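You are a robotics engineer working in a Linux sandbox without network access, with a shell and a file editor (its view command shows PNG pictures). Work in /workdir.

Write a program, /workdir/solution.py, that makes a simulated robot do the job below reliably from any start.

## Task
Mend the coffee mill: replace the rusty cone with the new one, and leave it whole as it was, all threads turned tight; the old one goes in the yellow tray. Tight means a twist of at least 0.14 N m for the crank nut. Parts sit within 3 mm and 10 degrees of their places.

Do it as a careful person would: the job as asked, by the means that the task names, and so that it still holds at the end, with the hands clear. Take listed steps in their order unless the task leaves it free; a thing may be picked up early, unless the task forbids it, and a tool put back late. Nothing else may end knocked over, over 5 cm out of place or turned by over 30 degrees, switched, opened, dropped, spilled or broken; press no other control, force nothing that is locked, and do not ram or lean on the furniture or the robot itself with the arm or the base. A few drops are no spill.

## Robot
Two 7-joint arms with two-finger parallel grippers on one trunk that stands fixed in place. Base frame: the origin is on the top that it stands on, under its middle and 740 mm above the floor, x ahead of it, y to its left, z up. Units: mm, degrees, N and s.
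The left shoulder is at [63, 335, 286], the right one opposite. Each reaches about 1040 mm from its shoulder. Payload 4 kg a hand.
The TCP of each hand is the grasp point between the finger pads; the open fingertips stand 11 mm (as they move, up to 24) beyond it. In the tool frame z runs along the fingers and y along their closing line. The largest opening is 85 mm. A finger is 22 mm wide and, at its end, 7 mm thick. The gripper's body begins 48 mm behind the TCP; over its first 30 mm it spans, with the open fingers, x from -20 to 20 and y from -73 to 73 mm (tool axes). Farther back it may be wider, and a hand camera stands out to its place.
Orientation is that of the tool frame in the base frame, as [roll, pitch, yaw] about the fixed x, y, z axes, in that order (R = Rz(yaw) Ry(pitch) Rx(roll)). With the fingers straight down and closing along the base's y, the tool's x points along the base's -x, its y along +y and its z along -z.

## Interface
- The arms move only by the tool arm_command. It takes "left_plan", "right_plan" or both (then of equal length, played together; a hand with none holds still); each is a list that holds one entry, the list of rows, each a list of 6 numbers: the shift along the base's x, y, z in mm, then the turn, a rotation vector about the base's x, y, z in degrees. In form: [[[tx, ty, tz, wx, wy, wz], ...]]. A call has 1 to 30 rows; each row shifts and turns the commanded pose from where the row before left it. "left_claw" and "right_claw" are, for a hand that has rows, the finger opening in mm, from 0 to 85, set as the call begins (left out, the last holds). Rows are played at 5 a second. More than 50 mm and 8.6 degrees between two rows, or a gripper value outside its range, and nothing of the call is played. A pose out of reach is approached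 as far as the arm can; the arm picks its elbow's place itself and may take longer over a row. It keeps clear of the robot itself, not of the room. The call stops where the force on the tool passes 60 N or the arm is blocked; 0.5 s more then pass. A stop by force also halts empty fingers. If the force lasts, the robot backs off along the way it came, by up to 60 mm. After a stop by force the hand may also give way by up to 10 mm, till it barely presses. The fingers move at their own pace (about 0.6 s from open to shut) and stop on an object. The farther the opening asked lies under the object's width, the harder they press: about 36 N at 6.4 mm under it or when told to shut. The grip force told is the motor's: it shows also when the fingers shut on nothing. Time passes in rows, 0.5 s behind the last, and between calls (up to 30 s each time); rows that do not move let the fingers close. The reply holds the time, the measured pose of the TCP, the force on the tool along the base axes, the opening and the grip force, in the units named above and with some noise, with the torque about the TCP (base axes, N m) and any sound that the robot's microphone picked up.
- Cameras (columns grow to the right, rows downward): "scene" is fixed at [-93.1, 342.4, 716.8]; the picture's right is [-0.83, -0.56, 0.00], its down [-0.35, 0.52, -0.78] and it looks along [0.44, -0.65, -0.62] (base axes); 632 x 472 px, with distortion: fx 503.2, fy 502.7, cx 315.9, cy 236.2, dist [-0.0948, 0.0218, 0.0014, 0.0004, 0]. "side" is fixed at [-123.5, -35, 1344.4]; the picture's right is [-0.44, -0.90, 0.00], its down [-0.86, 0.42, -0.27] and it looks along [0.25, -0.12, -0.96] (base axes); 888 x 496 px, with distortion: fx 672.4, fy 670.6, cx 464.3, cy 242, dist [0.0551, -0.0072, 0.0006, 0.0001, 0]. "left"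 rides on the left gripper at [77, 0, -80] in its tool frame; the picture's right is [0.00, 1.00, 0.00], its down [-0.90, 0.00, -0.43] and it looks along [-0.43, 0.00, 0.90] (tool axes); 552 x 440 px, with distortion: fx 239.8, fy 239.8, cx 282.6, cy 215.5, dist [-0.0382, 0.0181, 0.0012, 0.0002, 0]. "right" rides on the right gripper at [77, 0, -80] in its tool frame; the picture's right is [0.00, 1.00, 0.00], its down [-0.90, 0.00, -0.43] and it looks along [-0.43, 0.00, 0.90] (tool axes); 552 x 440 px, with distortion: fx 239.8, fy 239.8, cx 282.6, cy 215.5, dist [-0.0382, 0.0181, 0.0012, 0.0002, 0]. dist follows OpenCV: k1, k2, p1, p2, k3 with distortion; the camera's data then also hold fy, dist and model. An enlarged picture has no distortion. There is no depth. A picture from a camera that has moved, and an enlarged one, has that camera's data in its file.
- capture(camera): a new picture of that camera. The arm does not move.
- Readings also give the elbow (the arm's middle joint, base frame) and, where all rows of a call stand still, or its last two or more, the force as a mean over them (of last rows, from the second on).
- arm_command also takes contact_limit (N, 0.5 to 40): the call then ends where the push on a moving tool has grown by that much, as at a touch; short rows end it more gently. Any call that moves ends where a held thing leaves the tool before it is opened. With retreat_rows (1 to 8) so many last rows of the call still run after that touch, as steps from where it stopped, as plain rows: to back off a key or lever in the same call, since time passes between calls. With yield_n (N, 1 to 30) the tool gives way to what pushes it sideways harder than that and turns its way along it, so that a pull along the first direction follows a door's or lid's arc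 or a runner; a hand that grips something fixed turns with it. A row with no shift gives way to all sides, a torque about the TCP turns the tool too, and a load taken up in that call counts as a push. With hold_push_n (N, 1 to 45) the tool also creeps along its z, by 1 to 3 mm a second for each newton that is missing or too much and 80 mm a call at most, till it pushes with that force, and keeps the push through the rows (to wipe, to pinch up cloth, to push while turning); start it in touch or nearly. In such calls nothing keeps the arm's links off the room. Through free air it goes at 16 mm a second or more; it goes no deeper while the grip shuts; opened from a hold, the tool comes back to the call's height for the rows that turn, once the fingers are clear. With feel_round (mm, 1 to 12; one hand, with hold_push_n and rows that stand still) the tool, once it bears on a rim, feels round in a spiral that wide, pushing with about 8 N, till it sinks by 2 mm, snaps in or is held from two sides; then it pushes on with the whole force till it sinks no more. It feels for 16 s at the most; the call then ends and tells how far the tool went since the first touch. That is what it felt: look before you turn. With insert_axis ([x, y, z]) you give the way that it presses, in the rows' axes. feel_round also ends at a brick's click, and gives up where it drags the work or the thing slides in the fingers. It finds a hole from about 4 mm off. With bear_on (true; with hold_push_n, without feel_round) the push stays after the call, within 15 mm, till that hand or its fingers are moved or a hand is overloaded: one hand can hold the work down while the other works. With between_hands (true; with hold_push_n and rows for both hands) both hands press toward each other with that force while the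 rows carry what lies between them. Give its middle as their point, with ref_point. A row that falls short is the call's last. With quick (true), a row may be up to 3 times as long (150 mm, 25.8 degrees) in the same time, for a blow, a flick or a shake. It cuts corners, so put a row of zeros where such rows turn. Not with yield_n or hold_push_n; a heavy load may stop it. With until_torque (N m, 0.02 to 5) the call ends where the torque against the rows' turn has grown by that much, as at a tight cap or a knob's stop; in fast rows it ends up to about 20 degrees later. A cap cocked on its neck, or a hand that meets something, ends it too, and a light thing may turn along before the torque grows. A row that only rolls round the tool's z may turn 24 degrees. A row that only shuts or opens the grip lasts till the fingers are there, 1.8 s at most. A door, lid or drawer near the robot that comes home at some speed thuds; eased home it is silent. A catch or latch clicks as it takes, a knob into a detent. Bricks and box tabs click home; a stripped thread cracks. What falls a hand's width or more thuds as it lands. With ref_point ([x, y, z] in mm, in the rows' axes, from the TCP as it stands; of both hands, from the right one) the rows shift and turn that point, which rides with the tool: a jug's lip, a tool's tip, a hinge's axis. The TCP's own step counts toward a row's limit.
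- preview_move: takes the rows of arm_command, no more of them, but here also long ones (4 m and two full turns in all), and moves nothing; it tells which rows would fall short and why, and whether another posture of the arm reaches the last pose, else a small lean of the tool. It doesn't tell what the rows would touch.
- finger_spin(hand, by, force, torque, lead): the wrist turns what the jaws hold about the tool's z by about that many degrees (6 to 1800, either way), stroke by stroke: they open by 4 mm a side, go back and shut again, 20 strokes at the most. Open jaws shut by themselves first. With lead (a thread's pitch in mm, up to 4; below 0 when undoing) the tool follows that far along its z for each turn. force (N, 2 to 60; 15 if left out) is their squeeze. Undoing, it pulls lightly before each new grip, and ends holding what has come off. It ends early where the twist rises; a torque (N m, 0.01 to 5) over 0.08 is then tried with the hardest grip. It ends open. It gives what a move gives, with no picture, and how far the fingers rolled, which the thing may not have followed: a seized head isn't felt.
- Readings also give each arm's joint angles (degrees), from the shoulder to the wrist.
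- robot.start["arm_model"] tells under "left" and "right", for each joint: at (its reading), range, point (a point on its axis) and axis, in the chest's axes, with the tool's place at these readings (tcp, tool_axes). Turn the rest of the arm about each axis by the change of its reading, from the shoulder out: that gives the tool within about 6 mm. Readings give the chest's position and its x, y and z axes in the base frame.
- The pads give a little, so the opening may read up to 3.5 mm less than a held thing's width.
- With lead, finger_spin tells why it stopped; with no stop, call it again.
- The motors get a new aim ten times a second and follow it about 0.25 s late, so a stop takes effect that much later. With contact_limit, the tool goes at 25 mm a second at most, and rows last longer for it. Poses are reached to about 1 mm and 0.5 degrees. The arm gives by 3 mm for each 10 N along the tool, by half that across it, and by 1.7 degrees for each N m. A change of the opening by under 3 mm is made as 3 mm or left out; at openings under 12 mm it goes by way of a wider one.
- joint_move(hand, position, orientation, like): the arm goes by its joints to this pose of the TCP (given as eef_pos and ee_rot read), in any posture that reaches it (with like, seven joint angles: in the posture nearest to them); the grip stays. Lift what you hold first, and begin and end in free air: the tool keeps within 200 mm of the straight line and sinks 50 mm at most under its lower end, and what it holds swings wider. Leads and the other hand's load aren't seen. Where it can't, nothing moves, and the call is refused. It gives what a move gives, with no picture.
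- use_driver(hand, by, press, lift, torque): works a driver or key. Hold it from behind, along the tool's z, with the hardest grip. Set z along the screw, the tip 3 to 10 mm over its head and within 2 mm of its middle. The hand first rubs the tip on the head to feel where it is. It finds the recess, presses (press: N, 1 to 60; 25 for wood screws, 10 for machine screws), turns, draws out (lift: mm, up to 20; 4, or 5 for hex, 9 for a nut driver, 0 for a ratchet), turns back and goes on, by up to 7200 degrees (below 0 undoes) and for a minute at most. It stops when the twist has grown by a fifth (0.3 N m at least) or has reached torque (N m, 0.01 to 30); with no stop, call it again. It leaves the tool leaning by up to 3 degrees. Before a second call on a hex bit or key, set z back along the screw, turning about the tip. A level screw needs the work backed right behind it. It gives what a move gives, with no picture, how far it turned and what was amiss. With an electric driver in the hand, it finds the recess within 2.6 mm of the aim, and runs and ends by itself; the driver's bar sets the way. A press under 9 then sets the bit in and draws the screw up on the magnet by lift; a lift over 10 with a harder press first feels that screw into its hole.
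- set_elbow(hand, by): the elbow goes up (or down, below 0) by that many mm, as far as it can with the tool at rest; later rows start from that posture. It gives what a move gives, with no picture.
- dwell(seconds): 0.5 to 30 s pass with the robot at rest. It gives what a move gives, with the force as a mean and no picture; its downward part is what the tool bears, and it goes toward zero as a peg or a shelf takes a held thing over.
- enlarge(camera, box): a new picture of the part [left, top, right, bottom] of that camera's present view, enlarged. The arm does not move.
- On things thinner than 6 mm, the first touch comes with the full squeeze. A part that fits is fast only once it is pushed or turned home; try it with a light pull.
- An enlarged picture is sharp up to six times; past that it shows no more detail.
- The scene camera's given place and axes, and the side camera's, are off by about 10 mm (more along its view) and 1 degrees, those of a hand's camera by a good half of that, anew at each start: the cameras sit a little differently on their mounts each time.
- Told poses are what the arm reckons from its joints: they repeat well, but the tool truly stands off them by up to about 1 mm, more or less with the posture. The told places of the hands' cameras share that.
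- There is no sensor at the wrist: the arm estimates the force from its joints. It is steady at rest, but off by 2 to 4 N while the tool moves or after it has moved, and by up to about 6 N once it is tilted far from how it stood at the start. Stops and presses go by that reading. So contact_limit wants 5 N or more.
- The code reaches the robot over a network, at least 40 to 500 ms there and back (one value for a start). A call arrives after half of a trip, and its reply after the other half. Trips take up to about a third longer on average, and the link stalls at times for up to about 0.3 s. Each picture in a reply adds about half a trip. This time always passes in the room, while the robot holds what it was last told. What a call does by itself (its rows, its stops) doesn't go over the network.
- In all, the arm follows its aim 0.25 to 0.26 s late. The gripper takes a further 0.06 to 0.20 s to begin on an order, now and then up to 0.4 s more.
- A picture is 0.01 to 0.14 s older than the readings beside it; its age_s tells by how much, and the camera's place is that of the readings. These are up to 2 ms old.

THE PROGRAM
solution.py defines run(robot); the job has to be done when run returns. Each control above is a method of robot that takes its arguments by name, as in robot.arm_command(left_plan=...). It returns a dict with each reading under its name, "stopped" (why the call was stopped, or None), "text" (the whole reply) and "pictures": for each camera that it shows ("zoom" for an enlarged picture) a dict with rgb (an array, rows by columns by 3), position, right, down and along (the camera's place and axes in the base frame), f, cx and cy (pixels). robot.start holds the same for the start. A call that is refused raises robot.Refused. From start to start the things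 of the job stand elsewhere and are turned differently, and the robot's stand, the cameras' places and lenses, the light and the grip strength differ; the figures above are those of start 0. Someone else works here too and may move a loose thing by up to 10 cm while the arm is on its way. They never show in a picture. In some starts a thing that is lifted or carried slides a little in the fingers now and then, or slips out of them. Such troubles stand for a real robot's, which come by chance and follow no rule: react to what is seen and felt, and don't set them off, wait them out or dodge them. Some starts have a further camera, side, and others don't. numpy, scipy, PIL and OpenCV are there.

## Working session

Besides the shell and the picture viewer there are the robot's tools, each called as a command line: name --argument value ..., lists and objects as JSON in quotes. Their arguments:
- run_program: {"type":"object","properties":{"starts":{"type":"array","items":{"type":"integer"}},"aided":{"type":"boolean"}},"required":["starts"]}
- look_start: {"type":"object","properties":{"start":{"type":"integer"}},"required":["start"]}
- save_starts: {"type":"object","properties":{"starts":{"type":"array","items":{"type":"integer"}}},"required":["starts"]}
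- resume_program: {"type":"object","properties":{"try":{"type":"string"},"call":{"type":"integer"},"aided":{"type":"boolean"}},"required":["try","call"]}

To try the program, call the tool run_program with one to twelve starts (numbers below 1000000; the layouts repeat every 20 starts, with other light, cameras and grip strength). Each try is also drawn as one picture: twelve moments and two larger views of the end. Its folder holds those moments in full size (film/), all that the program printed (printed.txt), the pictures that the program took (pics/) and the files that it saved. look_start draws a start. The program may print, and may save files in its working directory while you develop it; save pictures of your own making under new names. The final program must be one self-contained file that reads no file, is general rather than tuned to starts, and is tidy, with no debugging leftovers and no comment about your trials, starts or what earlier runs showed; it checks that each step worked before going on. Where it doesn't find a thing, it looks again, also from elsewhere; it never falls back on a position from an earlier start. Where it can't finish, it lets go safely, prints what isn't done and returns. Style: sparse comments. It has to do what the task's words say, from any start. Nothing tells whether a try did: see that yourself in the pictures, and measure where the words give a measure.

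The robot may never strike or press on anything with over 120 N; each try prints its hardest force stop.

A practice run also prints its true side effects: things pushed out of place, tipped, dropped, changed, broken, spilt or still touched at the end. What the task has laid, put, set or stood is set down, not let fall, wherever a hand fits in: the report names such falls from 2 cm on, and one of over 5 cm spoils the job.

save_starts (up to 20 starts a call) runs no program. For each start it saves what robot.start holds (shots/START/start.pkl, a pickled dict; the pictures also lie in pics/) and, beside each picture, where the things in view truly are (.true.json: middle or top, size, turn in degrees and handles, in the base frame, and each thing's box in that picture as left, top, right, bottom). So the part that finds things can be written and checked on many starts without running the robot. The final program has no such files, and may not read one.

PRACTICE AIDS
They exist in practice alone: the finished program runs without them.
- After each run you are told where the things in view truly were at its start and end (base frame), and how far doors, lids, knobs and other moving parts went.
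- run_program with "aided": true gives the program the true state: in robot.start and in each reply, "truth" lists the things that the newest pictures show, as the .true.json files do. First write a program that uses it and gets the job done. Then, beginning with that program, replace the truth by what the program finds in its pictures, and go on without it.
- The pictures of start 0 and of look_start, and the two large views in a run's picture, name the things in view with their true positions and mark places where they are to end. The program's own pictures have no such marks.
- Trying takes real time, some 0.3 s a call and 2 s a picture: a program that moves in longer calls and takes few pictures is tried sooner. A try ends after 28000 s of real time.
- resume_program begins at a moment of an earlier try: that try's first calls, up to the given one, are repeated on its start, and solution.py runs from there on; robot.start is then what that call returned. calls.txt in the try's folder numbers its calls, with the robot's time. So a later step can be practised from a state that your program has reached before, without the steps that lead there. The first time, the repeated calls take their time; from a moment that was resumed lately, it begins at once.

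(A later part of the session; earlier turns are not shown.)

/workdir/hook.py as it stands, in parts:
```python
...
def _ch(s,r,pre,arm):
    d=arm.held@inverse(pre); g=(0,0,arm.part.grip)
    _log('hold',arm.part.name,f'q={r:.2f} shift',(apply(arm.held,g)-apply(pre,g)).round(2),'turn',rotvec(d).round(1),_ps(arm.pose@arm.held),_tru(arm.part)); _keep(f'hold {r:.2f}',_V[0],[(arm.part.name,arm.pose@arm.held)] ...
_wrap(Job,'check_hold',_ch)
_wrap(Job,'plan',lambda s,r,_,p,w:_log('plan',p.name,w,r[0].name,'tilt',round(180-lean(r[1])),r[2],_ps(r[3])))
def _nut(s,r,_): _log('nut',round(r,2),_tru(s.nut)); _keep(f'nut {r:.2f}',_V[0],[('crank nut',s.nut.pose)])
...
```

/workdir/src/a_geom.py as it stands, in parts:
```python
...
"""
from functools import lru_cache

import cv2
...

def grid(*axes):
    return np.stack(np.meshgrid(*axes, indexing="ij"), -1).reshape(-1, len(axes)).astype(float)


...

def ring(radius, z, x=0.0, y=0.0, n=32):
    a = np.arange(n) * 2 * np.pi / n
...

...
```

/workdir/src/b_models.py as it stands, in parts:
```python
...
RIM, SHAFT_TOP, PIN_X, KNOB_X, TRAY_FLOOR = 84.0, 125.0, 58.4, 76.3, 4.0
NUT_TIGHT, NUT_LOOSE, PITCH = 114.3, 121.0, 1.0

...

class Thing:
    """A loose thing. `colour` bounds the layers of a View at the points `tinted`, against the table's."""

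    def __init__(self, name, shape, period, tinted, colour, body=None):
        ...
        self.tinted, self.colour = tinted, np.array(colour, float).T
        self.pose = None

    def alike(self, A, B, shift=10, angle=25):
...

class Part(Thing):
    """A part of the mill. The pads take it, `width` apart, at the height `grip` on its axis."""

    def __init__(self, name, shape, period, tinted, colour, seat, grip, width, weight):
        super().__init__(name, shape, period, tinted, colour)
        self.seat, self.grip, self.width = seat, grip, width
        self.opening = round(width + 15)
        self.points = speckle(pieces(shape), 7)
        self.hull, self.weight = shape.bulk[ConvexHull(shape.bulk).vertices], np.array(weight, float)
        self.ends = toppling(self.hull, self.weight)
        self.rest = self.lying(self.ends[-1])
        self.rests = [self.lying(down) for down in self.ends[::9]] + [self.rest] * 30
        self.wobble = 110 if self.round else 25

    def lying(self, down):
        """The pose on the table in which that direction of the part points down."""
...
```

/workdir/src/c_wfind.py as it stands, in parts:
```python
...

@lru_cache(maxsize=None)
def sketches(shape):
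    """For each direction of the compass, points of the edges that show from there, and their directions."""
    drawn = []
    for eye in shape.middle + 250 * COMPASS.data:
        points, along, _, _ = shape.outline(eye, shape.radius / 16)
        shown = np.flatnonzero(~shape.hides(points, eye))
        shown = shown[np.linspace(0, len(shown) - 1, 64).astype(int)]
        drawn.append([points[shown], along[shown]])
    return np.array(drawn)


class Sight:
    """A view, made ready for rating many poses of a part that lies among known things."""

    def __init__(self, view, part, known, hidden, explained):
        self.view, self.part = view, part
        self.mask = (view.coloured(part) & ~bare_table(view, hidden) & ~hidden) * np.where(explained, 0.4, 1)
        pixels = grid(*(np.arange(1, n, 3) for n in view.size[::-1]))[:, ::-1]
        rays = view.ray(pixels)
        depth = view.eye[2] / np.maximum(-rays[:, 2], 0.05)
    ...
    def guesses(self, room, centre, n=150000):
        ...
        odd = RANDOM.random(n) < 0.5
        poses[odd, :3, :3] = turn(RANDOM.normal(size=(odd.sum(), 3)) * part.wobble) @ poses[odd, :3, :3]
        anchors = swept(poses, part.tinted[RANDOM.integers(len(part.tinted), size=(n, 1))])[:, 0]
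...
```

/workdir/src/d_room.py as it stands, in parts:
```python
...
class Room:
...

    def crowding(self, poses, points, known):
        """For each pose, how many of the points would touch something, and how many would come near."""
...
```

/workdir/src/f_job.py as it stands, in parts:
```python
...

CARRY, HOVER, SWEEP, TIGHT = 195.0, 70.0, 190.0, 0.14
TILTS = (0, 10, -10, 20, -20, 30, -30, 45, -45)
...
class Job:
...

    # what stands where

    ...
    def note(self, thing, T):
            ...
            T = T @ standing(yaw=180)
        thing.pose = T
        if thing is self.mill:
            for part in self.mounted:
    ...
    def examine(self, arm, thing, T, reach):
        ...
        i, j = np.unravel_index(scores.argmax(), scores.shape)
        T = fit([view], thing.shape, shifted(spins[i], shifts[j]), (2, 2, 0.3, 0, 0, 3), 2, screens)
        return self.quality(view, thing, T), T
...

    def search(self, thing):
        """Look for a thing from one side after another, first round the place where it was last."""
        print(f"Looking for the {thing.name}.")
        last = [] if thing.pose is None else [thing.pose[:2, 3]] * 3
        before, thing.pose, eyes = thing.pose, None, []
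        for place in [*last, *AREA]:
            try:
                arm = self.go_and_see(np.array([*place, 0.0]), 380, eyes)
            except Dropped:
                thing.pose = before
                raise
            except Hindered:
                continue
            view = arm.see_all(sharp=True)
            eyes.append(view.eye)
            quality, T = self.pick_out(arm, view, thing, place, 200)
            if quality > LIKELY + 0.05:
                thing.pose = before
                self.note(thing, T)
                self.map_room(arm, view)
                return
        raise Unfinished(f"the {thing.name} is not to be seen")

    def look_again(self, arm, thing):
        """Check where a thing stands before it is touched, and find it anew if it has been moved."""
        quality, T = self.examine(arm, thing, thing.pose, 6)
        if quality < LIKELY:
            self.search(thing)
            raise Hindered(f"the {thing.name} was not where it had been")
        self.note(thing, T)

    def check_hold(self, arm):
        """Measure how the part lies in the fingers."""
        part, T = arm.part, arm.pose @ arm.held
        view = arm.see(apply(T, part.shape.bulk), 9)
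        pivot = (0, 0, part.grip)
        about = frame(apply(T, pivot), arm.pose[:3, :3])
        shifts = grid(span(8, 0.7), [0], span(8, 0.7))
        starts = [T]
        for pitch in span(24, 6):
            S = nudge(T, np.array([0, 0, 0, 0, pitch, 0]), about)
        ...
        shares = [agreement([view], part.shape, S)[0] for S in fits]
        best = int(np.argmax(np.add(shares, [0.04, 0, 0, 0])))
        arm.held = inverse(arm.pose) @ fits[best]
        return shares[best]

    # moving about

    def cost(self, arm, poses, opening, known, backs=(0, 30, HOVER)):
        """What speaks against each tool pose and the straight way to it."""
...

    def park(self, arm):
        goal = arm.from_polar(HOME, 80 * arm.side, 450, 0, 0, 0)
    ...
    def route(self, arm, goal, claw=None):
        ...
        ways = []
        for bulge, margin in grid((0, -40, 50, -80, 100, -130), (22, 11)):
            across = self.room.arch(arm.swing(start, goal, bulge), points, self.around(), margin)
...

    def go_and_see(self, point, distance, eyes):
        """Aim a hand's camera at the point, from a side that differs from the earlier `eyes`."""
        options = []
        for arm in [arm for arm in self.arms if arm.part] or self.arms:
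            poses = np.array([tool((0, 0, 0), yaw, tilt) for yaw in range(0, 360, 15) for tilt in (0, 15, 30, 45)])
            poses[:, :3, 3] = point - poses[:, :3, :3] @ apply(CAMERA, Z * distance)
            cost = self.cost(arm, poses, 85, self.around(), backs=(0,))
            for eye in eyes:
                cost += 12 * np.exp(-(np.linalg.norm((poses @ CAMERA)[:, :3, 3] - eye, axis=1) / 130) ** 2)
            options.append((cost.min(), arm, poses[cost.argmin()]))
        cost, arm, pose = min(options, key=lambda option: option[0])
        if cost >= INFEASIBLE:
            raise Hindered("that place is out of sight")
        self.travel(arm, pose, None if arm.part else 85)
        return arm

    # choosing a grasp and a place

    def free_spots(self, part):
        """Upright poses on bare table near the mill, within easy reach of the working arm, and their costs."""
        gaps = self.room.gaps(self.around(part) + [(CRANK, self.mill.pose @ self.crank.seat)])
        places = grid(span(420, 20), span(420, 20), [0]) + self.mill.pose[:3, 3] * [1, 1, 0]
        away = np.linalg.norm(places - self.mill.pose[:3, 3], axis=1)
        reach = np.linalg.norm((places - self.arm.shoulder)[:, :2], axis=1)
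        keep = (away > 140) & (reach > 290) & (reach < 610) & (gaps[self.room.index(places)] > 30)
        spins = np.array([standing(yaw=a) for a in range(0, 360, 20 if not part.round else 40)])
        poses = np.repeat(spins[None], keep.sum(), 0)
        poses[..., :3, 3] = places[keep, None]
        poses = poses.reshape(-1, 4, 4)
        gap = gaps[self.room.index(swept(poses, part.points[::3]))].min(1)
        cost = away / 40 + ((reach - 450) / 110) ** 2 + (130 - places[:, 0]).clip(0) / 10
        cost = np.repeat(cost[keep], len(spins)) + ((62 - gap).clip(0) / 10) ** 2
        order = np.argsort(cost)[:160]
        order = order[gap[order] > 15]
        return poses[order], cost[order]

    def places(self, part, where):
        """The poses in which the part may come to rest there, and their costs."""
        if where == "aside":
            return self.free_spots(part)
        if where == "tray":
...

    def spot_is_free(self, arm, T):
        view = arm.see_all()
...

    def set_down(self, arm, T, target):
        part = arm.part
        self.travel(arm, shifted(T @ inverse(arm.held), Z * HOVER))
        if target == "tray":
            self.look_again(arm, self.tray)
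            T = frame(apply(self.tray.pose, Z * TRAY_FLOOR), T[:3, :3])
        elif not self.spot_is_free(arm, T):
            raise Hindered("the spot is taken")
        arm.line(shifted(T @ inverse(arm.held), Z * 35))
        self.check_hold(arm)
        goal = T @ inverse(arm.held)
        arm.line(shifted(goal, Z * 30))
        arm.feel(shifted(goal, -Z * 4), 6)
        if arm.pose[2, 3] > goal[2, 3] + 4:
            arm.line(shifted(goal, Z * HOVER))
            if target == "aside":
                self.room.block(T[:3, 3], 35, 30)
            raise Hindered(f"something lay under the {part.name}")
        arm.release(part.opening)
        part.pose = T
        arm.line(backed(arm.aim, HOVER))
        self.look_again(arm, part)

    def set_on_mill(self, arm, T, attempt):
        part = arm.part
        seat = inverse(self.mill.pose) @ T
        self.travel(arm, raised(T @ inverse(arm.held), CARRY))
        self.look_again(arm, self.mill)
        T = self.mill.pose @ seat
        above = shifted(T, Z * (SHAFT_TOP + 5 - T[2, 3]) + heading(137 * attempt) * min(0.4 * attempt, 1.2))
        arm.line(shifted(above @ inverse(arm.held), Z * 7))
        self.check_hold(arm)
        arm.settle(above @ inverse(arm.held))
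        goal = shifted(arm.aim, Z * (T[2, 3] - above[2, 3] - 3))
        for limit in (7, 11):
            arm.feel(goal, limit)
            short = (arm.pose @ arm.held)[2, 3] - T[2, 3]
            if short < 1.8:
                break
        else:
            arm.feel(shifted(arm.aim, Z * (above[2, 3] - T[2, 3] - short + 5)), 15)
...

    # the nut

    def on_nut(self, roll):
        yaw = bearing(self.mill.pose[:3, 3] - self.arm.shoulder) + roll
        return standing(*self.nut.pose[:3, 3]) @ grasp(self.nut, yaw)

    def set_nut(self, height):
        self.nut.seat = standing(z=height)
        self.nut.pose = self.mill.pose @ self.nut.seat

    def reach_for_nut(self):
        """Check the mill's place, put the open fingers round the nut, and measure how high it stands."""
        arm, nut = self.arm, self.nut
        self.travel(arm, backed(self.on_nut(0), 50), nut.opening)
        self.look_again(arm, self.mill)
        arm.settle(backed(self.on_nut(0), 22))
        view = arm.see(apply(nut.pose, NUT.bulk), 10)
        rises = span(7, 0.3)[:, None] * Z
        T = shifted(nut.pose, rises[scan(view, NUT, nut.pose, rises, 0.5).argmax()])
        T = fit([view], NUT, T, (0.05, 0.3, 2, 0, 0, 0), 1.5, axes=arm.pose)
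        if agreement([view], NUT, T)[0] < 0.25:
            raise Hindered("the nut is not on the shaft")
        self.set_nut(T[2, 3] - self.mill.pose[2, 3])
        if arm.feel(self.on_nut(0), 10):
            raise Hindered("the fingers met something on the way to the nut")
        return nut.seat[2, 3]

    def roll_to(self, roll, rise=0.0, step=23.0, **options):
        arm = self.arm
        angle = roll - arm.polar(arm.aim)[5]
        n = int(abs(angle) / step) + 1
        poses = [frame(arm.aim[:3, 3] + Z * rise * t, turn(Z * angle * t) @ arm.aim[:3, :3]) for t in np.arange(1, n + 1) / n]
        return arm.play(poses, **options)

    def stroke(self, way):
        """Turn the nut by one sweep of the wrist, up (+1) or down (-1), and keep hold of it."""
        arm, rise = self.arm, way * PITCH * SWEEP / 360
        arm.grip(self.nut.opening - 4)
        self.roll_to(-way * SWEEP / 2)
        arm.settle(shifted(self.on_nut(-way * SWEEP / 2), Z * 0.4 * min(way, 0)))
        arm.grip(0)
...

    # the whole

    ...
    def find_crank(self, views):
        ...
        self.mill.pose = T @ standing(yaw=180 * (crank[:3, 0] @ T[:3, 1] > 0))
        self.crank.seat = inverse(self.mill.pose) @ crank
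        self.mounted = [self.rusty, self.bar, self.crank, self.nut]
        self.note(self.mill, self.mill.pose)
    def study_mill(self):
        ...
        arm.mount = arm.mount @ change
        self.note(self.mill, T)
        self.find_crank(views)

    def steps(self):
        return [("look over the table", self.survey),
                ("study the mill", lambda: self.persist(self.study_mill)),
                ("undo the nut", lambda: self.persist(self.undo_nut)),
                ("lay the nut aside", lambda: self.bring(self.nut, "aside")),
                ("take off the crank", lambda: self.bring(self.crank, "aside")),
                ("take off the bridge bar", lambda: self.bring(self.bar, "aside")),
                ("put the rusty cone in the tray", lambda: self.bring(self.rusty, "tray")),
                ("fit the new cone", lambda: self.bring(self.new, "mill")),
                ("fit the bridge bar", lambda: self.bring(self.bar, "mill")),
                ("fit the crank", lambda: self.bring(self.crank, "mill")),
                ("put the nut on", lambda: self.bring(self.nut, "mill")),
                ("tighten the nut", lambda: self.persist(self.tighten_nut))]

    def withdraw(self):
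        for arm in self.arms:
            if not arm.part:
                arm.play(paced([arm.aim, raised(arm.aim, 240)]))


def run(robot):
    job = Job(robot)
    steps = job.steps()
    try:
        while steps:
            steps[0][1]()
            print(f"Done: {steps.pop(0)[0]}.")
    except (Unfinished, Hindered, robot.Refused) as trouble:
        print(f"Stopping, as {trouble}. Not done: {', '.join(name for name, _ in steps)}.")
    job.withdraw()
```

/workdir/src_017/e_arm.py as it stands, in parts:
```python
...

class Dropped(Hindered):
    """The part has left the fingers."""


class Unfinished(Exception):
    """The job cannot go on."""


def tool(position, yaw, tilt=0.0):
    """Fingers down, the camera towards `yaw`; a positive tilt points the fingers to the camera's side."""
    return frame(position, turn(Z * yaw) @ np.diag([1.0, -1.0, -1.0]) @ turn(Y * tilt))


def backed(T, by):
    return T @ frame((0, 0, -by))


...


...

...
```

```bash
cd /workdir; python - <<'E'
from ed import *
sub('a_geom.py','from functools import lru_cache\n','from collections import namedtuple\nfrom functools import lru_cache\n')
sub('a_geom.py','def grid(*axes):','''def tool(position, yaw, tilt=0.0):
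    """Fingers down, the camera towards `yaw`; a positive tilt points the fingers to the camera's side."""
    return frame(position, turn(Z * yaw) @ np.diag([1.0, -1.0, -1.0]) @ turn(Y * tilt))


def backed(T, by):
    return T @ frame((0, 0, -by))


def raised(T, z):
    return shifted(T, Z * max(z - T[2, 3], 0))


def grid(*axes):''')
sub('a_geom.py','def ring(radius','''def askew(A, B):
    return float(np.linalg.norm(rotvec(A @ inverse(B))))


def ring(radius''')
cut('e_arm.py','def tool(position','def rows_of','')
sub('e_arm.py','''class Unfinished(Exception):
    """The job cannot go on."""
''','''class Unfinished(Exception):
    """The job cannot go on."""


class Beyond(Unfinished):
    """A thing is out of sight or out of the fingers' reach."""
''')
sub('e_arm.py','''class Dropped(Hindered):
    """The part has left the fingers."""
''','''class Dropped(Exception):
    """A part has left the fingers; the arguments are the arm and the part."""
''')
sub('e_arm.py','''            if self.part and (self.opening < self.part.width - 6 or "left the tool" in (stop or "")):
                self.part.pose = self.pose @ self.held
                name, self.part = self.part.name, None
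                raise Dropped(f"the {name} slipped out of the fingers")
''','''            if self.part and (self.opening < self.grasp.width - 6 or "left the tool" in (stop or "")):
                part, self.part = self.part, None
                part.pose = self.pose @ self.held
                raise Dropped(self, part)
''')
sub('e_arm.py','self.part = self.held = None','self.part = self.grasp = self.held = None')

sub('b_models.py','''class Thing:
''','''# Boxes that the pads can take: middle, half sizes, closing axis, and how poor a hold it is. The first is the plain one.
PINCHES = {
    CONE: [((0, 0, 27), (0, 8.75, 6), 1, 0), ((0, 0, 1.5), (0, 17.2, 1.5), 1, 14)],
    NUT: [((0, 0, 10.5), (0, 13.25, 5), 1, 0)],
    BAR: [((0, 0, 8.6), (0, 9, 8.6), 1, 0), ((0, 0, 8.9), (7, 7, 8.9), 2, 3)]
    + [((k * 40, 0, 3.1), (10, 9, 3.1), 1, 6) for k in SIDES] + [((k * 28, 0, 5.8), (10, 6.9, 5.8), 2, 4) for k in SIDES],
    CRANK: [((0, 0, 9), (9, 9, 3), 1, 0), ((0, 0, 5), (9, 9, 5), 1, 3), ((0, 0, 6), (8, 8, 6), 2, 3),
            ((38, 0, 7), (10, 5.9, 3), 1, 5), ((KNOB_X, 0, 32), (12.4, 0, 3), 0, 10), ((KNOB_X, 0, 32), (0, 12.4, 3), 1, 10)]}


class Thing:
''')
sub('b_models.py',"        self.pose = None\n","        self.pose, self.views = None, []\n")
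cut('b_models.py','class Part(Thing):','    def lying(self','''class Part(Thing):
    """A part of the mill. `home` is its proper pose on the mill, `seat` its present one, `weight` its centre of mass."""

    def __init__(self, name, shape, period, tinted, colour, home, weight):
        super().__init__(name, shape, period, tinted, colour)
        self.home = self.seat = home
        self.points = speckle(pieces(shape), 7)
        self.hull, self.weight = shape.bulk[ConvexHull(shape.bulk).vertices], np.array(weight, float)
        self.ends = toppling(self.hull, self.weight)
        self.rest = self.lying(self.ends[-1])
        self.rests = [self.lying(down) for down in self.ends[::9]] + [self.rest] * 30
        self.lost, self.misses = False, 0

''')
sub('c_wfind.py','* part.wobble)','* (110 if part.round else 25))')
cut('b_models.py','''@lru_cache(maxsize=None)
def hand_points''',None,'''@lru_cache(maxsize=None)
def finger_points(opening, step):
    """Points of the fingers, which grow a little longer as they shut."""
    tip, face = fingertip(max(opening - 15, 14)), opening / 2
    outline = [(7.3, 0, 0), (7.3, 3, 0), (11.2, 0, 3.6), (11.2, 7.3, 3), (7.3, 7.3, 1.5), (11.2, 13.5, 10),
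               (11.2, 15, 37), (11.2, 0, 37)]
    corners = [np.array([(j * x, k * (face + y), tip - z) for x, y, z in outline for j in SIDES]) for k in SIDES]
    return np.vstack([*corners, speckle(corners, step)])


@lru_cache(maxsize=None)
def palm_points(opening, step):
    """Points of the rest of the hand, with its camera and wrist."""
    near = pieces(gripper(opening))[2:] + [block(26, 46, -112, -68, 70)]
    return np.vstack([speckle(near, step), speckle([lathe([(45, -80), (48, -350)], n=10)], 20)])


def hand_points(opening, fine=False):
    return np.vstack([finger_points(opening, 3 if fine else 7), palm_points(opening, 7 if fine else 20)])
''')
cut('d_room.py','    def crowding(self',None,'''    def crowding(self, poses, points):
        """For each pose, a cost for the points that come into or near space not known to be free."""
        world = swept(poses, points)
        cell, z = self.index(world), world[..., 2]
        touch = (z < self.tall[cell] - 0.5).sum(1)
        near = ((z < self.wide[cell] + 10) & (self.wide[cell] > 0)).sum(1)
        return 12 * (touch > 0) + 4 * touch + np.sqrt(near) + 2 * self.outside[cell].max(1)
''')
E
cat > src/d_sgrasp.py <<'E'


# ---------------------------------------------------------------- grasps

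INFEASIBLE, STEEPEST = 1000.0, np.cos(np.radians(62))

# `way` is the tool's pose and `middle` the point between the pads, both in the part's frame.
Grasp = namedtuple("Grasp", "way middle width opening plain")


def plain_grasp(part, yaw):
    middle, half, axis, _ = PINCHES[part.shape][0]
    width = 2 * half[axis]
    return Grasp(backed(tool(middle, yaw), fingertip(width) - 7), np.array(middle), width, round(width + 15), True)


def squeeze(poses, points, known):
    """For each pose, a cost for how near the points come to the table and to the known things."""
    world = swept(poses, points)
    gap = clearance(world, known, 10).min(1)
    return np.where((gap < 0.7) | (world[..., 2].min(1) < 1.1), INFEASIBLE, (10 - gap) ** 2 / 9)


@lru_cache(maxsize=None)
def families(part):
    """All grasps of a part. Those of a family differ only in where the pads lie: (kind, grasp, ways, costs)."""
    found, offsets = [], grid((0, -4, 4, -8, 8, -11, 11), [0], (7, 5.5, 4, 2.5, 1, -1.5, 10))
    for number, (middle, half, axis, demerit) in enumerate(PINCHES[part.shape]):
        width, tip = 2 * half[axis], fingertip(2 * half[axis])
        patch = grid(*[np.linspace(-h, h, 7) if i != axis else [0] for i, h in enumerate(half)])
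        for tilt in range(0, 360, 10):
            R = turn((90 * Z, 0 * Z, 90 * X)[axis]) @ tool(middle, 0, tilt)[:3, :3]
            ways = np.array([frame(middle + R @ (offset - Z * tip), R) for offset in offsets])
            x, _, z = np.moveaxis(patch @ R - offsets[:, None], 2, 0)
            bite = np.minimum(11 - np.abs(x), -z).max(1)
            clash = clearance(swept(ways, finger_points(round(width + 3), 3)), [(part.shape, np.eye(4))], 1).min(1) < 0.3
            costs = demerit + np.abs(offsets[:, 0]) / 3 + np.abs(offsets[:, 2] - 7) / 2 + 1.5 * (7 - bite).clip(0)
            fine = (bite > 2.8) & ~clash
            grasp = Grasp(ways[0], np.array(middle), width, 0, number == tilt == 0)
            turned = [standing(yaw=a) @ ways for a in range(0, 360, 15)] if part.round else [ways, ways @ standing(yaw=180)]
            found += [((number, tilt, 0 if part.round else i), grasp, each[fine], costs[fine])
                      for i, each in enumerate(turned) if fine.any()]
    return found


def loose_grasps(part, known):
    """The best grasp of each family for a part that lies among the known things: (cost, kind, grasp)."""
    found = []
    for kind, grasp, ways, costs in families(part):
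        if (part.pose @ ways[0])[2, 2] < -STEEPEST:
            openings = round(grasp.width + 15), round(grasp.width + 8)
            total = np.array([costs + 2 * i + squeeze(part.pose @ ways, finger_points(opening, 7), known)
                              for i, opening in enumerate(openings)])
            i, j = np.unravel_index(total.argmin(), total.shape)
            if total[i, j] < INFEASIBLE:
                grasp = grasp._replace(way=ways[j], opening=openings[i], plain=grasp.plain and costs[j] < 1.6)
                found.append((total[i, j], kind, grasp))
    return found


@lru_cache(maxsize=None)
def outcomes(part):
    """For each direction of the compass that may point down: the weight's height at rest, and a cost for the lean."""
    leans = np.degrees(np.arccos((part.ends @ part.ends[-1]).clip(-1, 1)))
    costs = 30 * (leans > 10) + leans / 3
    return (((part.hull - part.weight) @ part.ends.T).max(0),
            np.array([costs[near].mean() for near in COMPASS.query_ball_point(COMPASS.data, 0.2)]))


def release(part, grasp, care):
    """The best pose over a level top in which to let go, and its cost. `care` weighs how upright the part ends."""
    held, opening = inverse(grasp.way), round(grasp.width + 8)
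    downs = np.vstack([-(held @ inverse(part.rest))[:3, 2], COMPASS.data[COMPASS.data[:, 2] > STEEPEST]])
    level = np.max([(apply(held, part.hull) @ downs.T).max(0), (finger_points(opening, 7) @ downs.T).max(0) + 1.2,
                    (palm_points(opening, 40) @ downs.T).max(0) + 12], 0)
    own = downs @ held[:3, :3]
    height, outcome = (each[COMPASS.query(own)[1]] for each in outcomes(part))
    fall = level - downs @ apply(held, part.weight) - height
    cost = np.degrees(np.arccos(downs[:, 2].clip(-1, 1))) / 8 + fall + (fall - 12).clip(0) ** 2 + care * outcome
    cost += np.r_[INFEASIBLE * (downs[0, 2] < STEEPEST), np.full(len(downs) - 1, 8)]
    i = cost.argmin()
    T = part.lying(own[i])
    T[2, 3] = level[i] - downs[i] @ held[:3, 3]
    return cost[i], shifted(T, -apply(T, part.shape.middle) * [1, 1, 0])
E
python - <<'E'
from ed import *
cut('f_job.py','CARRY, HOVER, SWEEP','    # what stands where','''CARRY, HOVER, SWEEP = 195.0, 70.0, 190.0
AREA = ((450, 0), (250, 330), (250, -330), (60, 170), (60, -170), (450, 300), (450, -300))
LIKELY, SURE = 0.34, 0.5

Plan = namedtuple("Plan", "arm grasp target pose")


class Job:
    def __init__(self, robot):
        readings = dict(robot.start)
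        self.arms = [Arm(robot, readings, name) for name in ("left", "right")]
        self.room = Room([arm.shoulder for arm in self.arms])
        lit = (-2.5, 1.0)
        self.mill = Thing("mill", joined((MILL, standing()), (SHAFT, standing())), 180,
                          np.vstack([square(47, 47, 50.5), square(35, 35, RIM)]), [lit, (0.3, 1.4), (-0.15, 0.3)])
        self.tray = Thing("tray", TRAY, 180, square(30, 24, TRAY_FLOOR), [lit, (0.04, 0.35), (0.2, 1.1)], TRAY_WALLS)
        skirt = np.vstack([ring(12.3, 8, n=6), ring(6.7, 31, n=4)])
        self.rusty = Part("rusty cone", CONE, 40, skirt, [(-3, 0.2), (0.1, 0.6), (0.0, 0.28)], standing(z=50), 11.5 * Z)
        self.new = Part("new cone", CONE, 40, skirt, [(-2.5, 1.3), (-0.1, 0.12), (-0.1, 0.1)], standing(z=50), 11.5 * Z)
        self.bar = Part("bridge bar", BAR, 180, grid((-42, -30, -18, 18, 30, 42), [0], [9]),
                        [(-3, -0.2), (-0.06, 0.14), (-0.08, 0.1)], standing(z=RIM), 5.4 * Z)
        self.crank = Part("crank", CRANK, 360, ring(5, 33, KNOB_X, n=6), [lit, (0.08, 0.35), (0.08, 0.36)],
                          standing(z=102, yaw=-90), (45, 0, 13))
        self.nut = Part("crank nut", NUT, 0, ring(9, 13, n=8), [lit, (0.06, 0.42), (0.2, 0.9)],
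                        standing(z=NUT_LOOSE), 10.8 * Z)
        self.nut.seat = standing(z=NUT_TIGHT)
        self.things = [self.mill, self.tray, self.rusty, self.new, self.bar, self.crank, self.nut]
        self.whole = [self.new, self.bar, self.crank, self.nut]
        self.mounted = [self.rusty, self.bar, self.nut]
        self.fallen = {}  # parts yet to be picked up, each with the height of the stack that hinders it
        self.arm, self.barred, self.troubles = None, [], 0
        self.studied = self.tight = False

''')
cut('f_job.py','    def search(self, thing):','    def check_hold(self','''    def search(self, thing):
        """Look for an upright thing from one side after another, first round the place where it was last."""
        print(f"Looking for the {thing.name}.")
        last, eyes = [] if thing.pose is None else [thing.pose[:2, 3]] * 3, []
        for place in [*last, *AREA]:
            arm = self.go_and_see(np.array([*place, 0.0]), 380, eyes)
            if arm:
                view = arm.see_all(sharp=True)
                quality, T = self.pick_out(arm, view, thing, place, 200)
                if quality > LIKELY + 0.05:
                    self.note(thing, T)
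                    self.map_room(arm, view)
                    return
        raise Beyond(f"the {thing.name} is not to be seen")

    def sight(self, arm, part):
        view = arm.see_all(sharp=True)
        explained = [view.stencil(pieces(thing.shape, thing.pose), 3) & view.coloured(thing)
                     for thing in self.things[1:] if thing is not part]
        return Sight(view, part, self.around(part), self.hidden(arm, view), np.any(explained, 0))

    def hunt(self, part):
        """Look for a part that may lie any way up, from several sides of one place after another."""
        print(f"Looking for the {part.name}.")
        if part in self.mounted:
            self.mounted.remove(part)
        hints = np.array([self.mill.pose @ standing(z=z, yaw=a) for z in range(50, 126, 3) for a in yaws(part, 5)])
        last = apply(part.pose, part.shape.middle)[:2]
        for place, looks in [(last, 6), *[(place, 3) for place in AREA]]:
            hunt, eyes = Hunt(part, self.room, self.around(part)), []
            centre = aim = np.array([*place, 60.0 * (np.linalg.norm(place - self.mill.pose[:2, 3]) < 80)])
            for needed in (np.inf, 1.2, 0.84, 0.78, 0.72, 0.68)[:looks]:
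                arm = self.go_and_see(aim, 250 if looks > 3 else 330, eyes)
                if not arm:
                    continue
                score, T = hunt.add(self.sight(arm, part), centre, hints)
                if score > needed:
                    return self.found(part, T, [sight.view for sight in hunt.sights])
                aim = apply(T, part.shape.middle) if score > 0.62 else centre
        raise Beyond(f"the {part.name} is not to be seen")

    def found(self, part, T, views):
        part.pose, part.views, part.lost = T, views, False
        seat = inverse(self.mill.pose) @ T
        if np.hypot(*seat[:2, 3]) < 4 and lean(seat) < 22 and seat[2, 3] < SHAFT_TOP:
            part.seat = standing(z=seat[2, 3], yaw=bearing(seat[:, 0])) if lean(seat) < 9 else seat
            part.views = []
            self.mounted.append(part)
            self.note(self.mill, self.mill.pose)

    def look_again(self, arm, thing):
        """Check where a thing lies before it is touched."""
        if thing.views:
            view, screens = arm.see(apply(thing.pose, thing.shape.bulk)), self.screens(thing, thing.pose)
            T = fit([*thing.views, view], thing.shape, thing.pose, (1, 1, 1, 3, 3, 3), 2, screens, pivot=thing.shape.middle)
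            share, length = agreement([view], thing.shape, T, screens)
            there = share > LIKELY - 0.06 or length < 2 * thing.shape.radius
        else:
            quality, T = self.examine(arm, thing, thing.pose, 6)
            there = quality > LIKELY
        if not there:
            thing.lost = True
            raise Hindered(f"the {thing.name} was not where it had been")
        self.note(thing, T)

''')
sub('b_models.py',"self.pose, self.views = None, []","self.pose, self.views, self.lost = None, [], False")
sub('b_models.py',"self.lost, self.misses = False, 0","self.misses = 0")
sub('f_job.py',"        pivot = (0, 0, part.grip)\n","        pivot = arm.grasp.middle\n")
sub('f_job.py','''        """Measure how the part lies in the fingers."""''','''        """Measure how the part lies in the fingers. Tells whether it lies about as it was thought to."""''')
sub('f_job.py','''        best = int(np.argmax(np.add(shares, [0.04, 0, 0, 0])))
        arm.held = inverse(arm.pose) @ fits[best]
        return shares[best]
''','''        S = fits[np.argmax(np.add(shares, [0.04, 0, 0, 0]))]
        arm.held = inverse(arm.pose) @ S
        return np.linalg.norm(apply(S, pivot) - apply(T, pivot)) < 3 and askew(S, T) < 6
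''')
sub('f_job.py',"(2, 2, 0.3, 0, 0, 3), 2, screens)","(2, 2, 0.3 * (thing is self.mill), 0, 0, 3), 2, screens)")
sub('f_job.py',"        thing.pose = T\n        if thing is self.mill","        thing.pose, thing.lost = T, False\n        if thing is self.mill")
cut('f_job.py','    def cost(self, arm','    def park(self','''    def cost(self, arm, poses, opening, known, backs=(0, 30, HOVER), prior=0.0):
        """What speaks against each tool pose and the straight way to it. Of many poses, only the likeliest are tried."""
        strain = np.max([arm.strain(backed(poses, by)) for by in backs], 0)
        total = prior + 10 * strain.clip(0) ** 3 + INFEASIBLE * (strain > 1) + (0 if self.arm in (None, arm) else 8)
        for T in self.barred:
            total += 20 * (np.linalg.norm((poses - T)[:, :3] * [200, 200, 200, 1], axis=(1, 2)) < 110)
        order = np.argsort(total)
        tried, total[order[100:]] = order[:100][total[order[:100]] < INFEASIBLE], INFEASIBLE
        if len(tried):
            coarse, fine = (np.vstack([hand_points(opening, detail) - Z * by for by in backs])
                            for detail in (False, len(poses) <= 24))
            total[tried] += self.room.crowding(poses[tried], coarse) + squeeze(poses[tried], fine, known)
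        return total

''')
sub('f_job.py',"(22, 11)):","(22, 11, 0)):")
cut('f_job.py','    def go_and_see(self','    def spot_is_free(self','''    def go_and_see(self, point, distance, eyes):
        """Aim a hand's camera at the point, from a side that differs from the earlier `eyes`. Gives the arm, or None."""
        poses = np.array([tool((0, 0, 0), yaw, tilt) for yaw in range(0, 360, 15) for tilt in (0, 15, 30, 45)])
        poses[:, :3, 3] = point - poses[:, :3, :3] @ apply(CAMERA, Z * distance)
        lenses = (poses @ CAMERA)[:, :3, 3]
        seen = sum(14 * np.exp(-(np.linalg.norm(lenses - eye, axis=1) / (0.45 * distance)) ** 2) for eye in eyes)
        arms = [arm for arm in self.arms if arm.part] or self.arms
        costs = np.array([self.cost(arm, poses, 85, self.around(), (0, -20), seen) for arm in arms])
        i, j = np.unravel_index(costs.argmin(), costs.shape)
        if costs[i, j] >= INFEASIBLE:
            return None
        eyes.append(lenses[j])
        try:
            self.travel(arms[i], poses[j], None if arms[i].part else 85)
        except Hindered:
            return None
        return arms[i]

    # choosing a grasp and a place

    def free_spots(self, part, lying):
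        """Poses on bare table near the mill, within easy reach of the working arm, and their costs."""
        gaps = self.room.gaps(self.around(part) + [(CRANK, self.mill.pose @ self.crank.home)])
        places = grid(span(420, 20), span(420, 20), [0]) + self.mill.pose[:3, 3] * [1, 1, 0]
        away = np.linalg.norm(places - self.mill.pose[:3, 3], axis=1)
        reach = np.linalg.norm((places - self.arm.shoulder)[:, :2], axis=1)
        keep = (away > 140) & (reach > 290) & (reach < 610) & (gaps[self.room.index(places)] > 30)
        spins = np.array([standing(yaw=a) @ lying for a in range(0, 360, 20)])
        poses = np.repeat(spins[None], keep.sum(), 0)
        poses[..., :3, 3] += places[keep, None]
        poses = poses.reshape(-1, 4, 4)
        gap = gaps[self.room.index(swept(poses, part.points[::3]))].min(1)
        cost = away / 40 + ((reach - 450) / 110) ** 2 + (130 - places[:, 0]).clip(0) / 10
        cost = np.repeat(cost[keep], len(spins)) + ((62 - gap).clip(0) / 10) ** 2
        return poses[gap > 15], cost[gap > 15]

    def places(self, part, target, lying):
        """The poses in which the part may be let go there, and their costs."""
        if target == "aside":
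            return self.free_spots(part, lying)
        if target == "tray":
            return np.array([self.tray.pose @ standing(z=TRAY_FLOOR, yaw=a) @ lying for a in range(0, 360, 15)]), 0.0
        spins = np.arange(0, 360, part.period or 15)
        poses = np.array([self.mill.pose @ part.home @ standing(yaw=a) for a in spins])
        return poses, (spins > 0) * (0.0 if part.round else 18.0)

    def grasps(self, part):
        """The ways to take the part, with a first guess of their costs: (cost, kind, arm, grasp)."""
        for arm in self.arms:
            if arm.part is part:
                way = inverse(arm.held)
                return [(0.0, None, arm, arm.grasp._replace(way=way, plain=arm.grasp.plain and lean(way) > 171))]
        if part in self.mounted:
            ways = [(0.0, 0 if part.round else yaw, plain_grasp(part, yaw)) for yaw in range(0, 360, 15 if part.round else 180)]
        else:
            ways = loose_grasps(part, self.around(part))
        poses, options = np.array([part.pose @ grasp.way for _, _, grasp in ways]).reshape(-1, 4, 4), []
        for arm in [self.arm] if part in self.mounted else self.arms:
            near = apart(arm.pose, part.pose) < 150
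            for (cost, kind, grasp), T, strain in zip(ways, poses, arm.strain(poses)):
                if strain < 1:
                    cost += (180 - lean(T)) / 6 + 10 * max(strain, 0) ** 3 + near * min(askew(T, arm.pose) / 10, 4)
                    options.append((cost + 8 * (arm is not self.arm), kind, arm, grasp))
        return options

    def pick_cost(self, arm, part, grasp):
        """What speaks against taking the part so, and against drawing it out along the fingers."""
        if arm.part:
            return 0.0
        T = part.pose @ grasp.way
        way_out = np.array([shifted(part.pose, -T[:3, 2] * by) for by in range(6, 70, 8)])
        if part not in self.mounted and clearance(swept(way_out, part.points), self.around(part), 0).min() < -1.5:
            return INFEASIBLE
        return self.cost(arm, T[None], grasp.opening, self.around(), (0, 7, 15, 25, 38, 52, HOVER))[0]

    def plan(self, part):
        """Who takes the part how, and where it is put; by way of the table if no one grasp serves both ends."""
        where, options = self.destination(part), []
        for cost, kind, arm, grasp in self.grasps(part):
            if where == "mill" and grasp.plain and arm is self.arm:
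                options.append((cost, (kind, arm, where), grasp, None))
            for target in ("tray", "aside") if where == "tray" else ("aside",):
                last, lying = release(part, grasp, 0.1 if target == "tray" else 1.0)
                options.append((cost + last + 30 * (target != where), (kind, arm, target), grasp, lying))
        best, least, served = None, INFEASIBLE, []
        for cost, key, grasp, lying in sorted(options, key=lambda option: option[0]):
            _, arm, target = key
            if cost >= least or len(served) > 30:
                break
            cost += INFEASIBLE if served.count(key) > 2 else self.pick_cost(arm, part, grasp)
            if cost < least:
                served.append(key)
                poses, prior = self.places(part, target, lying)
                known = [] if target == "mill" else self.around(part)
                costs = self.cost(arm, poses @ grasp.way, round(grasp.width + 8), known, prior=prior)
                if cost + costs.min(initial=INFEASIBLE) < least:
                    best, least = Plan(arm, grasp, target, poses[costs.argmin()]), cost + costs.min()
        if not best:
            raise Beyond(f"no hand can get at the {part.name}")
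        return best

    # taking and putting

    def take(self, part):
        """Go to the part and pick it up, unless a closer look calls for another way."""
        base = self.mill if part in self.mounted else part
        arm, grasp, _, _ = self.plan(part)
        self.travel(arm, backed(part.pose @ grasp.way, HOVER), grasp.opening)
        self.look_again(arm, base)
        taker, grasp, _, _ = self.plan(part)
        goal = part.pose @ grasp.way
        if taker is not arm or askew(goal, arm.pose) > 25:
            self.troubles += 1
            return
        arm.line(backed(goal, HOVER), claw=grasp.opening)
        arm.settle(backed(goal, 28))
        self.look_again(arm, base)
        if part.round and not part.views:
            goal = shifted(goal, apply(part.pose, grasp.middle) - apply(goal @ inverse(grasp.way), grasp.middle))
        else:
            goal = part.pose @ grasp.way
        arm.settle(backed(goal, 28))
        if arm.feel(goal, 10) and apart(arm.pose, goal) > 3:
            self.give_up(arm, goal, f"the fingers met something on the way to the {part.name}")
        arm.settle(goal)
        arm.grip(0)
        if not -4 < arm.opening - grasp.width < 2.5:
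            arm.grip(grasp.opening)
            self.give_up(arm, goal, f"the fingers did not close on the {part.name}")
        self.lift(arm, part, grasp)

    def give_up(self, arm, goal, why):
        self.barred.append(goal)
        arm.line(backed(goal, HOVER), 15)
        raise Hindered(why)

    def lift(self, arm, part, grasp):
        held, start, mounted = inverse(arm.pose) @ part.pose, arm.aim, part in self.mounted
        arm.part, arm.grasp, arm.held = part, grasp, shifted(held, -Y * apply(held, grasp.middle)[1])
        if mounted:
            self.mounted.remove(part)
            stuck = arm.feel(shifted(start, Z * (SHAFT_TOP + 8 - part.pose[2, 3])), 12)
        else:
            stuck = part.views and arm.feel(backed(start, 55), 14)
        if stuck:
            arm.feel(start, 7)
            arm.release(grasp.opening)
            self.mounted += [part] * mounted
            self.give_up(arm, start, f"the {part.name} sticks")
        self.fallen.pop(part, None)
        part.views = []

''')
cut('f_job.py','    def set_down(self','    # the nut','''    def set_down(self, arm, T, target):
        part = arm.part
        self.travel(arm, shifted(T @ inverse(arm.held), Z * HOVER))
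        if target == "tray":
            before = self.tray.pose
            self.look_again(arm, self.tray)
            T = shifted(T, (self.tray.pose - before)[:3, 3])
        elif not self.spot_is_free(arm, T):
            raise Hindered("the spot is taken")
        arm.line(shifted(T @ inverse(arm.held), Z * 35))
        if not self.check_hold(arm):
            raise Hindered(f"the {part.name} has shifted in the fingers")
        floor = TRAY_FLOOR * (target == "tray")
        calm = lean(T @ inverse(part.rest)) < 4 and T[2, 3] < floor + 4
        goal = T @ inverse(arm.held)
        arm.line(shifted(goal, Z * 30))
        arm.feel(shifted(goal, -Z * (4 if calm else 0)), 6)
        if arm.pose[2, 3] > goal[2, 3] + 4:
            arm.line(shifted(goal, Z * HOVER))
            self.barred.append(goal)
            if target == "aside":
                self.room.block(T[:3, 3], 35, 30)
            raise Hindered(f"something lay under the {part.name}")
        arm.release(round(arm.grasp.width + (15 if calm and target == "aside" else 8)))
        part.pose, part.lost = shifted(T, Z * calm * (floor + part.rest[2, 3] - T[2, 3])), not calm
        self.progress()
        arm.line(backed(arm.aim, HOVER), 45 if calm else 8)
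        if calm:
            self.look_again(arm, part)

    def set_on_mill(self, arm, T):
        part = arm.part
        seat = inverse(self.mill.pose) @ T
        self.travel(arm, raised(T @ inverse(arm.held), CARRY))
        self.look_again(arm, self.mill)
        T = self.mill.pose @ seat
        above = shifted(T, Z * (SHAFT_TOP + 5 - T[2, 3]) + heading(137 * part.misses) * min(0.4 * part.misses, 1.2))
        arm.line(shifted(above @ inverse(arm.held), Z * 7))
        if not self.check_hold(arm):
            raise Hindered(f"the {part.name} has shifted in the fingers")
        arm.settle(above @ inverse(arm.held))
        goal = shifted(arm.aim, Z * (T[2, 3] - above[2, 3] - 3))
        for limit in (7, 11):
            arm.feel(goal, limit)
            short = (arm.pose @ arm.held)[2, 3] - T[2, 3]
            if short < 1.8:
                break
        else:
            part.misses += 1
            arm.feel(shifted(arm.aim, Z * (above[2, 3] - T[2, 3] - short + 5)), 15)
            raise Hindered(f"the {part.name} stopped {short:.0f} mm short of its seat")
        arm.release(round(arm.grasp.width + 15))
        part.pose, part.seat, part.misses = T, seat, 0
        self.mounted.append(part)
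        self.progress()
        arm.line(backed(arm.aim, HOVER))
        if self.examine(arm, part, T, 2)[0] < LIKELY - 0.1:
            part.lost = True
            raise Hindered(f"the {part.name} is not to be seen on its seat")

''')
cut('f_job.py','    # the nut','    # the whole','''    # the nut

    def nut_grasp(self, roll):
        return plain_grasp(self.nut, bearing(self.mill.pose[:3, 3] - self.arm.shoulder) + roll)

    def on_nut(self, roll):
        return standing(*self.nut.pose[:3, 3]) @ self.nut_grasp(roll).way

    def set_nut(self, height):
        self.nut.seat = standing(z=height)
        self.nut.pose = self.mill.pose @ self.nut.seat

    def reach_for_nut(self):
        """Check the mill's place, put the open fingers round the nut, and measure how high it stands."""
        arm, nut = self.arm, self.nut
        self.travel(arm, backed(self.on_nut(0), 50), NUT_OPENING)
        self.look_again(arm, self.mill)
        arm.settle(backed(self.on_nut(0), 22))
        view = arm.see(apply(nut.pose, NUT.bulk), 10)
        rises = span(7, 0.3)[:, None] * Z
        T = shifted(nut.pose, rises[scan(view, NUT, nut.pose, rises, 0.5).argmax()])
        T = fit([view], NUT, T, (0.05, 0.3, 2, 0, 0, 0), 1.5, axes=arm.pose)
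        if agreement([view], NUT, T)[0] < 0.25:
            nut.lost = True
            raise Hindered("the nut is not on the shaft")
        self.set_nut(T[2, 3] - self.mill.pose[2, 3])
        if arm.feel(self.on_nut(0), 10):
            raise Hindered("the fingers met something on the way to the nut")
        return nut.seat[2, 3]

    def roll_to(self, roll, rise=0.0, step=23.0):
        arm = self.arm
        angle = roll - arm.polar(arm.aim)[5]
        n = int(abs(angle) / step) + 1
        arm.follow([frame(arm.aim[:3, 3] + Z * rise * t, turn(Z * angle * t) @ arm.aim[:3, :3])
                    for t in np.arange(1, n + 1) / n])

    def stroke(self):
        """Undo the nut by one sweep of the wrist, and keep hold of it."""
        arm, rise = self.arm, PITCH * SWEEP / 360
        arm.grip(NUT_OPENING)
        self.roll_to(-SWEEP / 2)
        arm.settle(self.on_nut(-SWEEP / 2))
        arm.grip(0)
        if not -4 < arm.opening - self.nut_grasp(0).width < 2.5:
            raise Hindered("the fingers did not close on the nut")
        self.roll_to(SWEEP / 2, rise, 20)
        self.set_nut(min(self.nut.seat[2, 3] + rise, NUT_LOOSE))

    def undo_nut(self):
        """Run the nut up its thread, watching that it follows, then try after each stroke whether it is free."""
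        arm, self.tight = self.arm, False
        for _ in range(7):
            strokes = int((NUT_LOOSE - 0.5 - self.reach_for_nut()) / PITCH * 360 / SWEEP - 0.8)
            if strokes < 1:
                break
            for _ in range(min(strokes, 6)):
                self.stroke()
            arm.grip(NUT_OPENING)
            self.roll_to(0)
        else:
            raise Unfinished("the nut does not follow its thread")
        for _ in range(9):
            self.stroke()
            aim, before = arm.aim, arm.pose
            arm.play([shifted(aim, Z * rise) for rise in (1, 2, 3, 4, 4)])
            if arm.pose[2, 3] > before[2, 3] + 2.5:
                self.set_nut(NUT_LOOSE)
                self.nut.pose = shifted(self.nut.pose, (arm.pose - before)[:3, 3])
                return self.lift(arm, self.nut, self.nut_grasp(0))
            arm.line(aim)
        raise Hindered("the nut does not come off")

    def tighten_nut(self):
        """Turn the nut until it stands low and has twice borne a twist well above the one asked for."""
        arm, firm, torque = self.arm, 0, 2.5 * TIGHT
        height = self.reach_for_nut()
        for _ in range(10):
            by = np.clip(360 * (height - NUT_TIGHT) / PITCH, 200, 900)
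            stop = arm.call("finger_spin", hand=arm.name, by=float(by), lead=PITCH, force=30, torque=torque)["stopped"]
            arm.grip(NUT_OPENING)
            self.roll_to(0)
            before, height = height, self.reach_for_nut()
            low = height < NUT_TIGHT + 1.9
            firm = firm + 1 if low and "rose to the torque" in (stop or "") else 0
            if firm == 2:
                print(f"The nut stands at {height:.1f} mm and has borne {torque:.2f} N m.")
                self.tight = True
                return self.progress()
            if low and not firm and before < NUT_TIGHT + 1.9:
                torque = max(0.8 * torque, 1.5 * TIGHT)
        raise Unfinished("the nut does not go tight")

''')
sub('b_models.py','NUT_TIGHT, NUT_LOOSE, PITCH = 114.3, 121.0, 1.0','NUT_TIGHT, NUT_LOOSE, NUT_OPENING, PITCH, TIGHT = 114.3, 121.0, 39, 1.0, 0.14')
sub('f_job.py',"        self.crank.seat = inverse(self.mill.pose) @ crank\n","        self.crank.home = self.crank.seat = inverse(self.mill.pose) @ crank\n")
cut('f_job.py','''        self.note(self.mill, T)
        self.find_crank(views)
''',None,'''        self.note(self.mill, T)
        self.find_crank(views)
        self.studied = True

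    def in_tray(self):
        x, y, z = apply(inverse(self.tray.pose) @ self.rusty.pose, CONE.middle)
        return abs(x) < 44 and abs(y) < 37 and z < 30 and not any(arm.part is self.rusty for arm in self.arms)

    def due(self):
        """The part that is next to go on the mill, if the stack is right so far and nothing else comes first."""
        n = len(self.mounted)
        return self.whole[n] if n < 4 and self.mounted == self.whole[:n] and self.in_tray() else None

    def destination(self, part):
        if part is self.rusty:
            return "tray"
        return "mill" if part is self.due() and all(other is part for other in self.fallen) else "aside"

    def take_off(self):
        if self.mounted[-1] is self.nut:
            self.undo_nut()
        else:
            self.take(self.mounted[-1])

    def pick_up(self, part):
        """Get a fallen part back. Where it cannot be seen or reached, parts of the mill come off first."""
        if part in self.mounted or len(self.mounted) >= self.fallen[part]:
            return self.take_off()
        try:
            self.hunt(part) if part.lost else self.take(part)
        except Beyond as trouble:
            if not self.mounted:
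                raise
            print(f"Trouble: {trouble}.")
            part.lost, self.fallen[part] = True, len(self.mounted)

    def inspect(self):
        """A last look at the tray and at what lies in it."""
        arm = self.go_and_see(self.tray.pose[:3, 3], 200, [])
        if arm:
            self.look_again(arm, self.tray)
            self.look_again(arm, self.rusty)

    def step(self):
        """Do the one thing that is next. Tells whether the job is done."""
        holder = next((arm for arm in self.arms if arm.part), None)
        lost = next((thing for thing in self.things if thing.lost and thing not in self.fallen), None)
        if lost in (self.mill, self.tray):
            self.search(lost)
        elif not self.studied:
            self.study_mill()
        elif holder:
            _, _, target, T = self.plan(holder.part)
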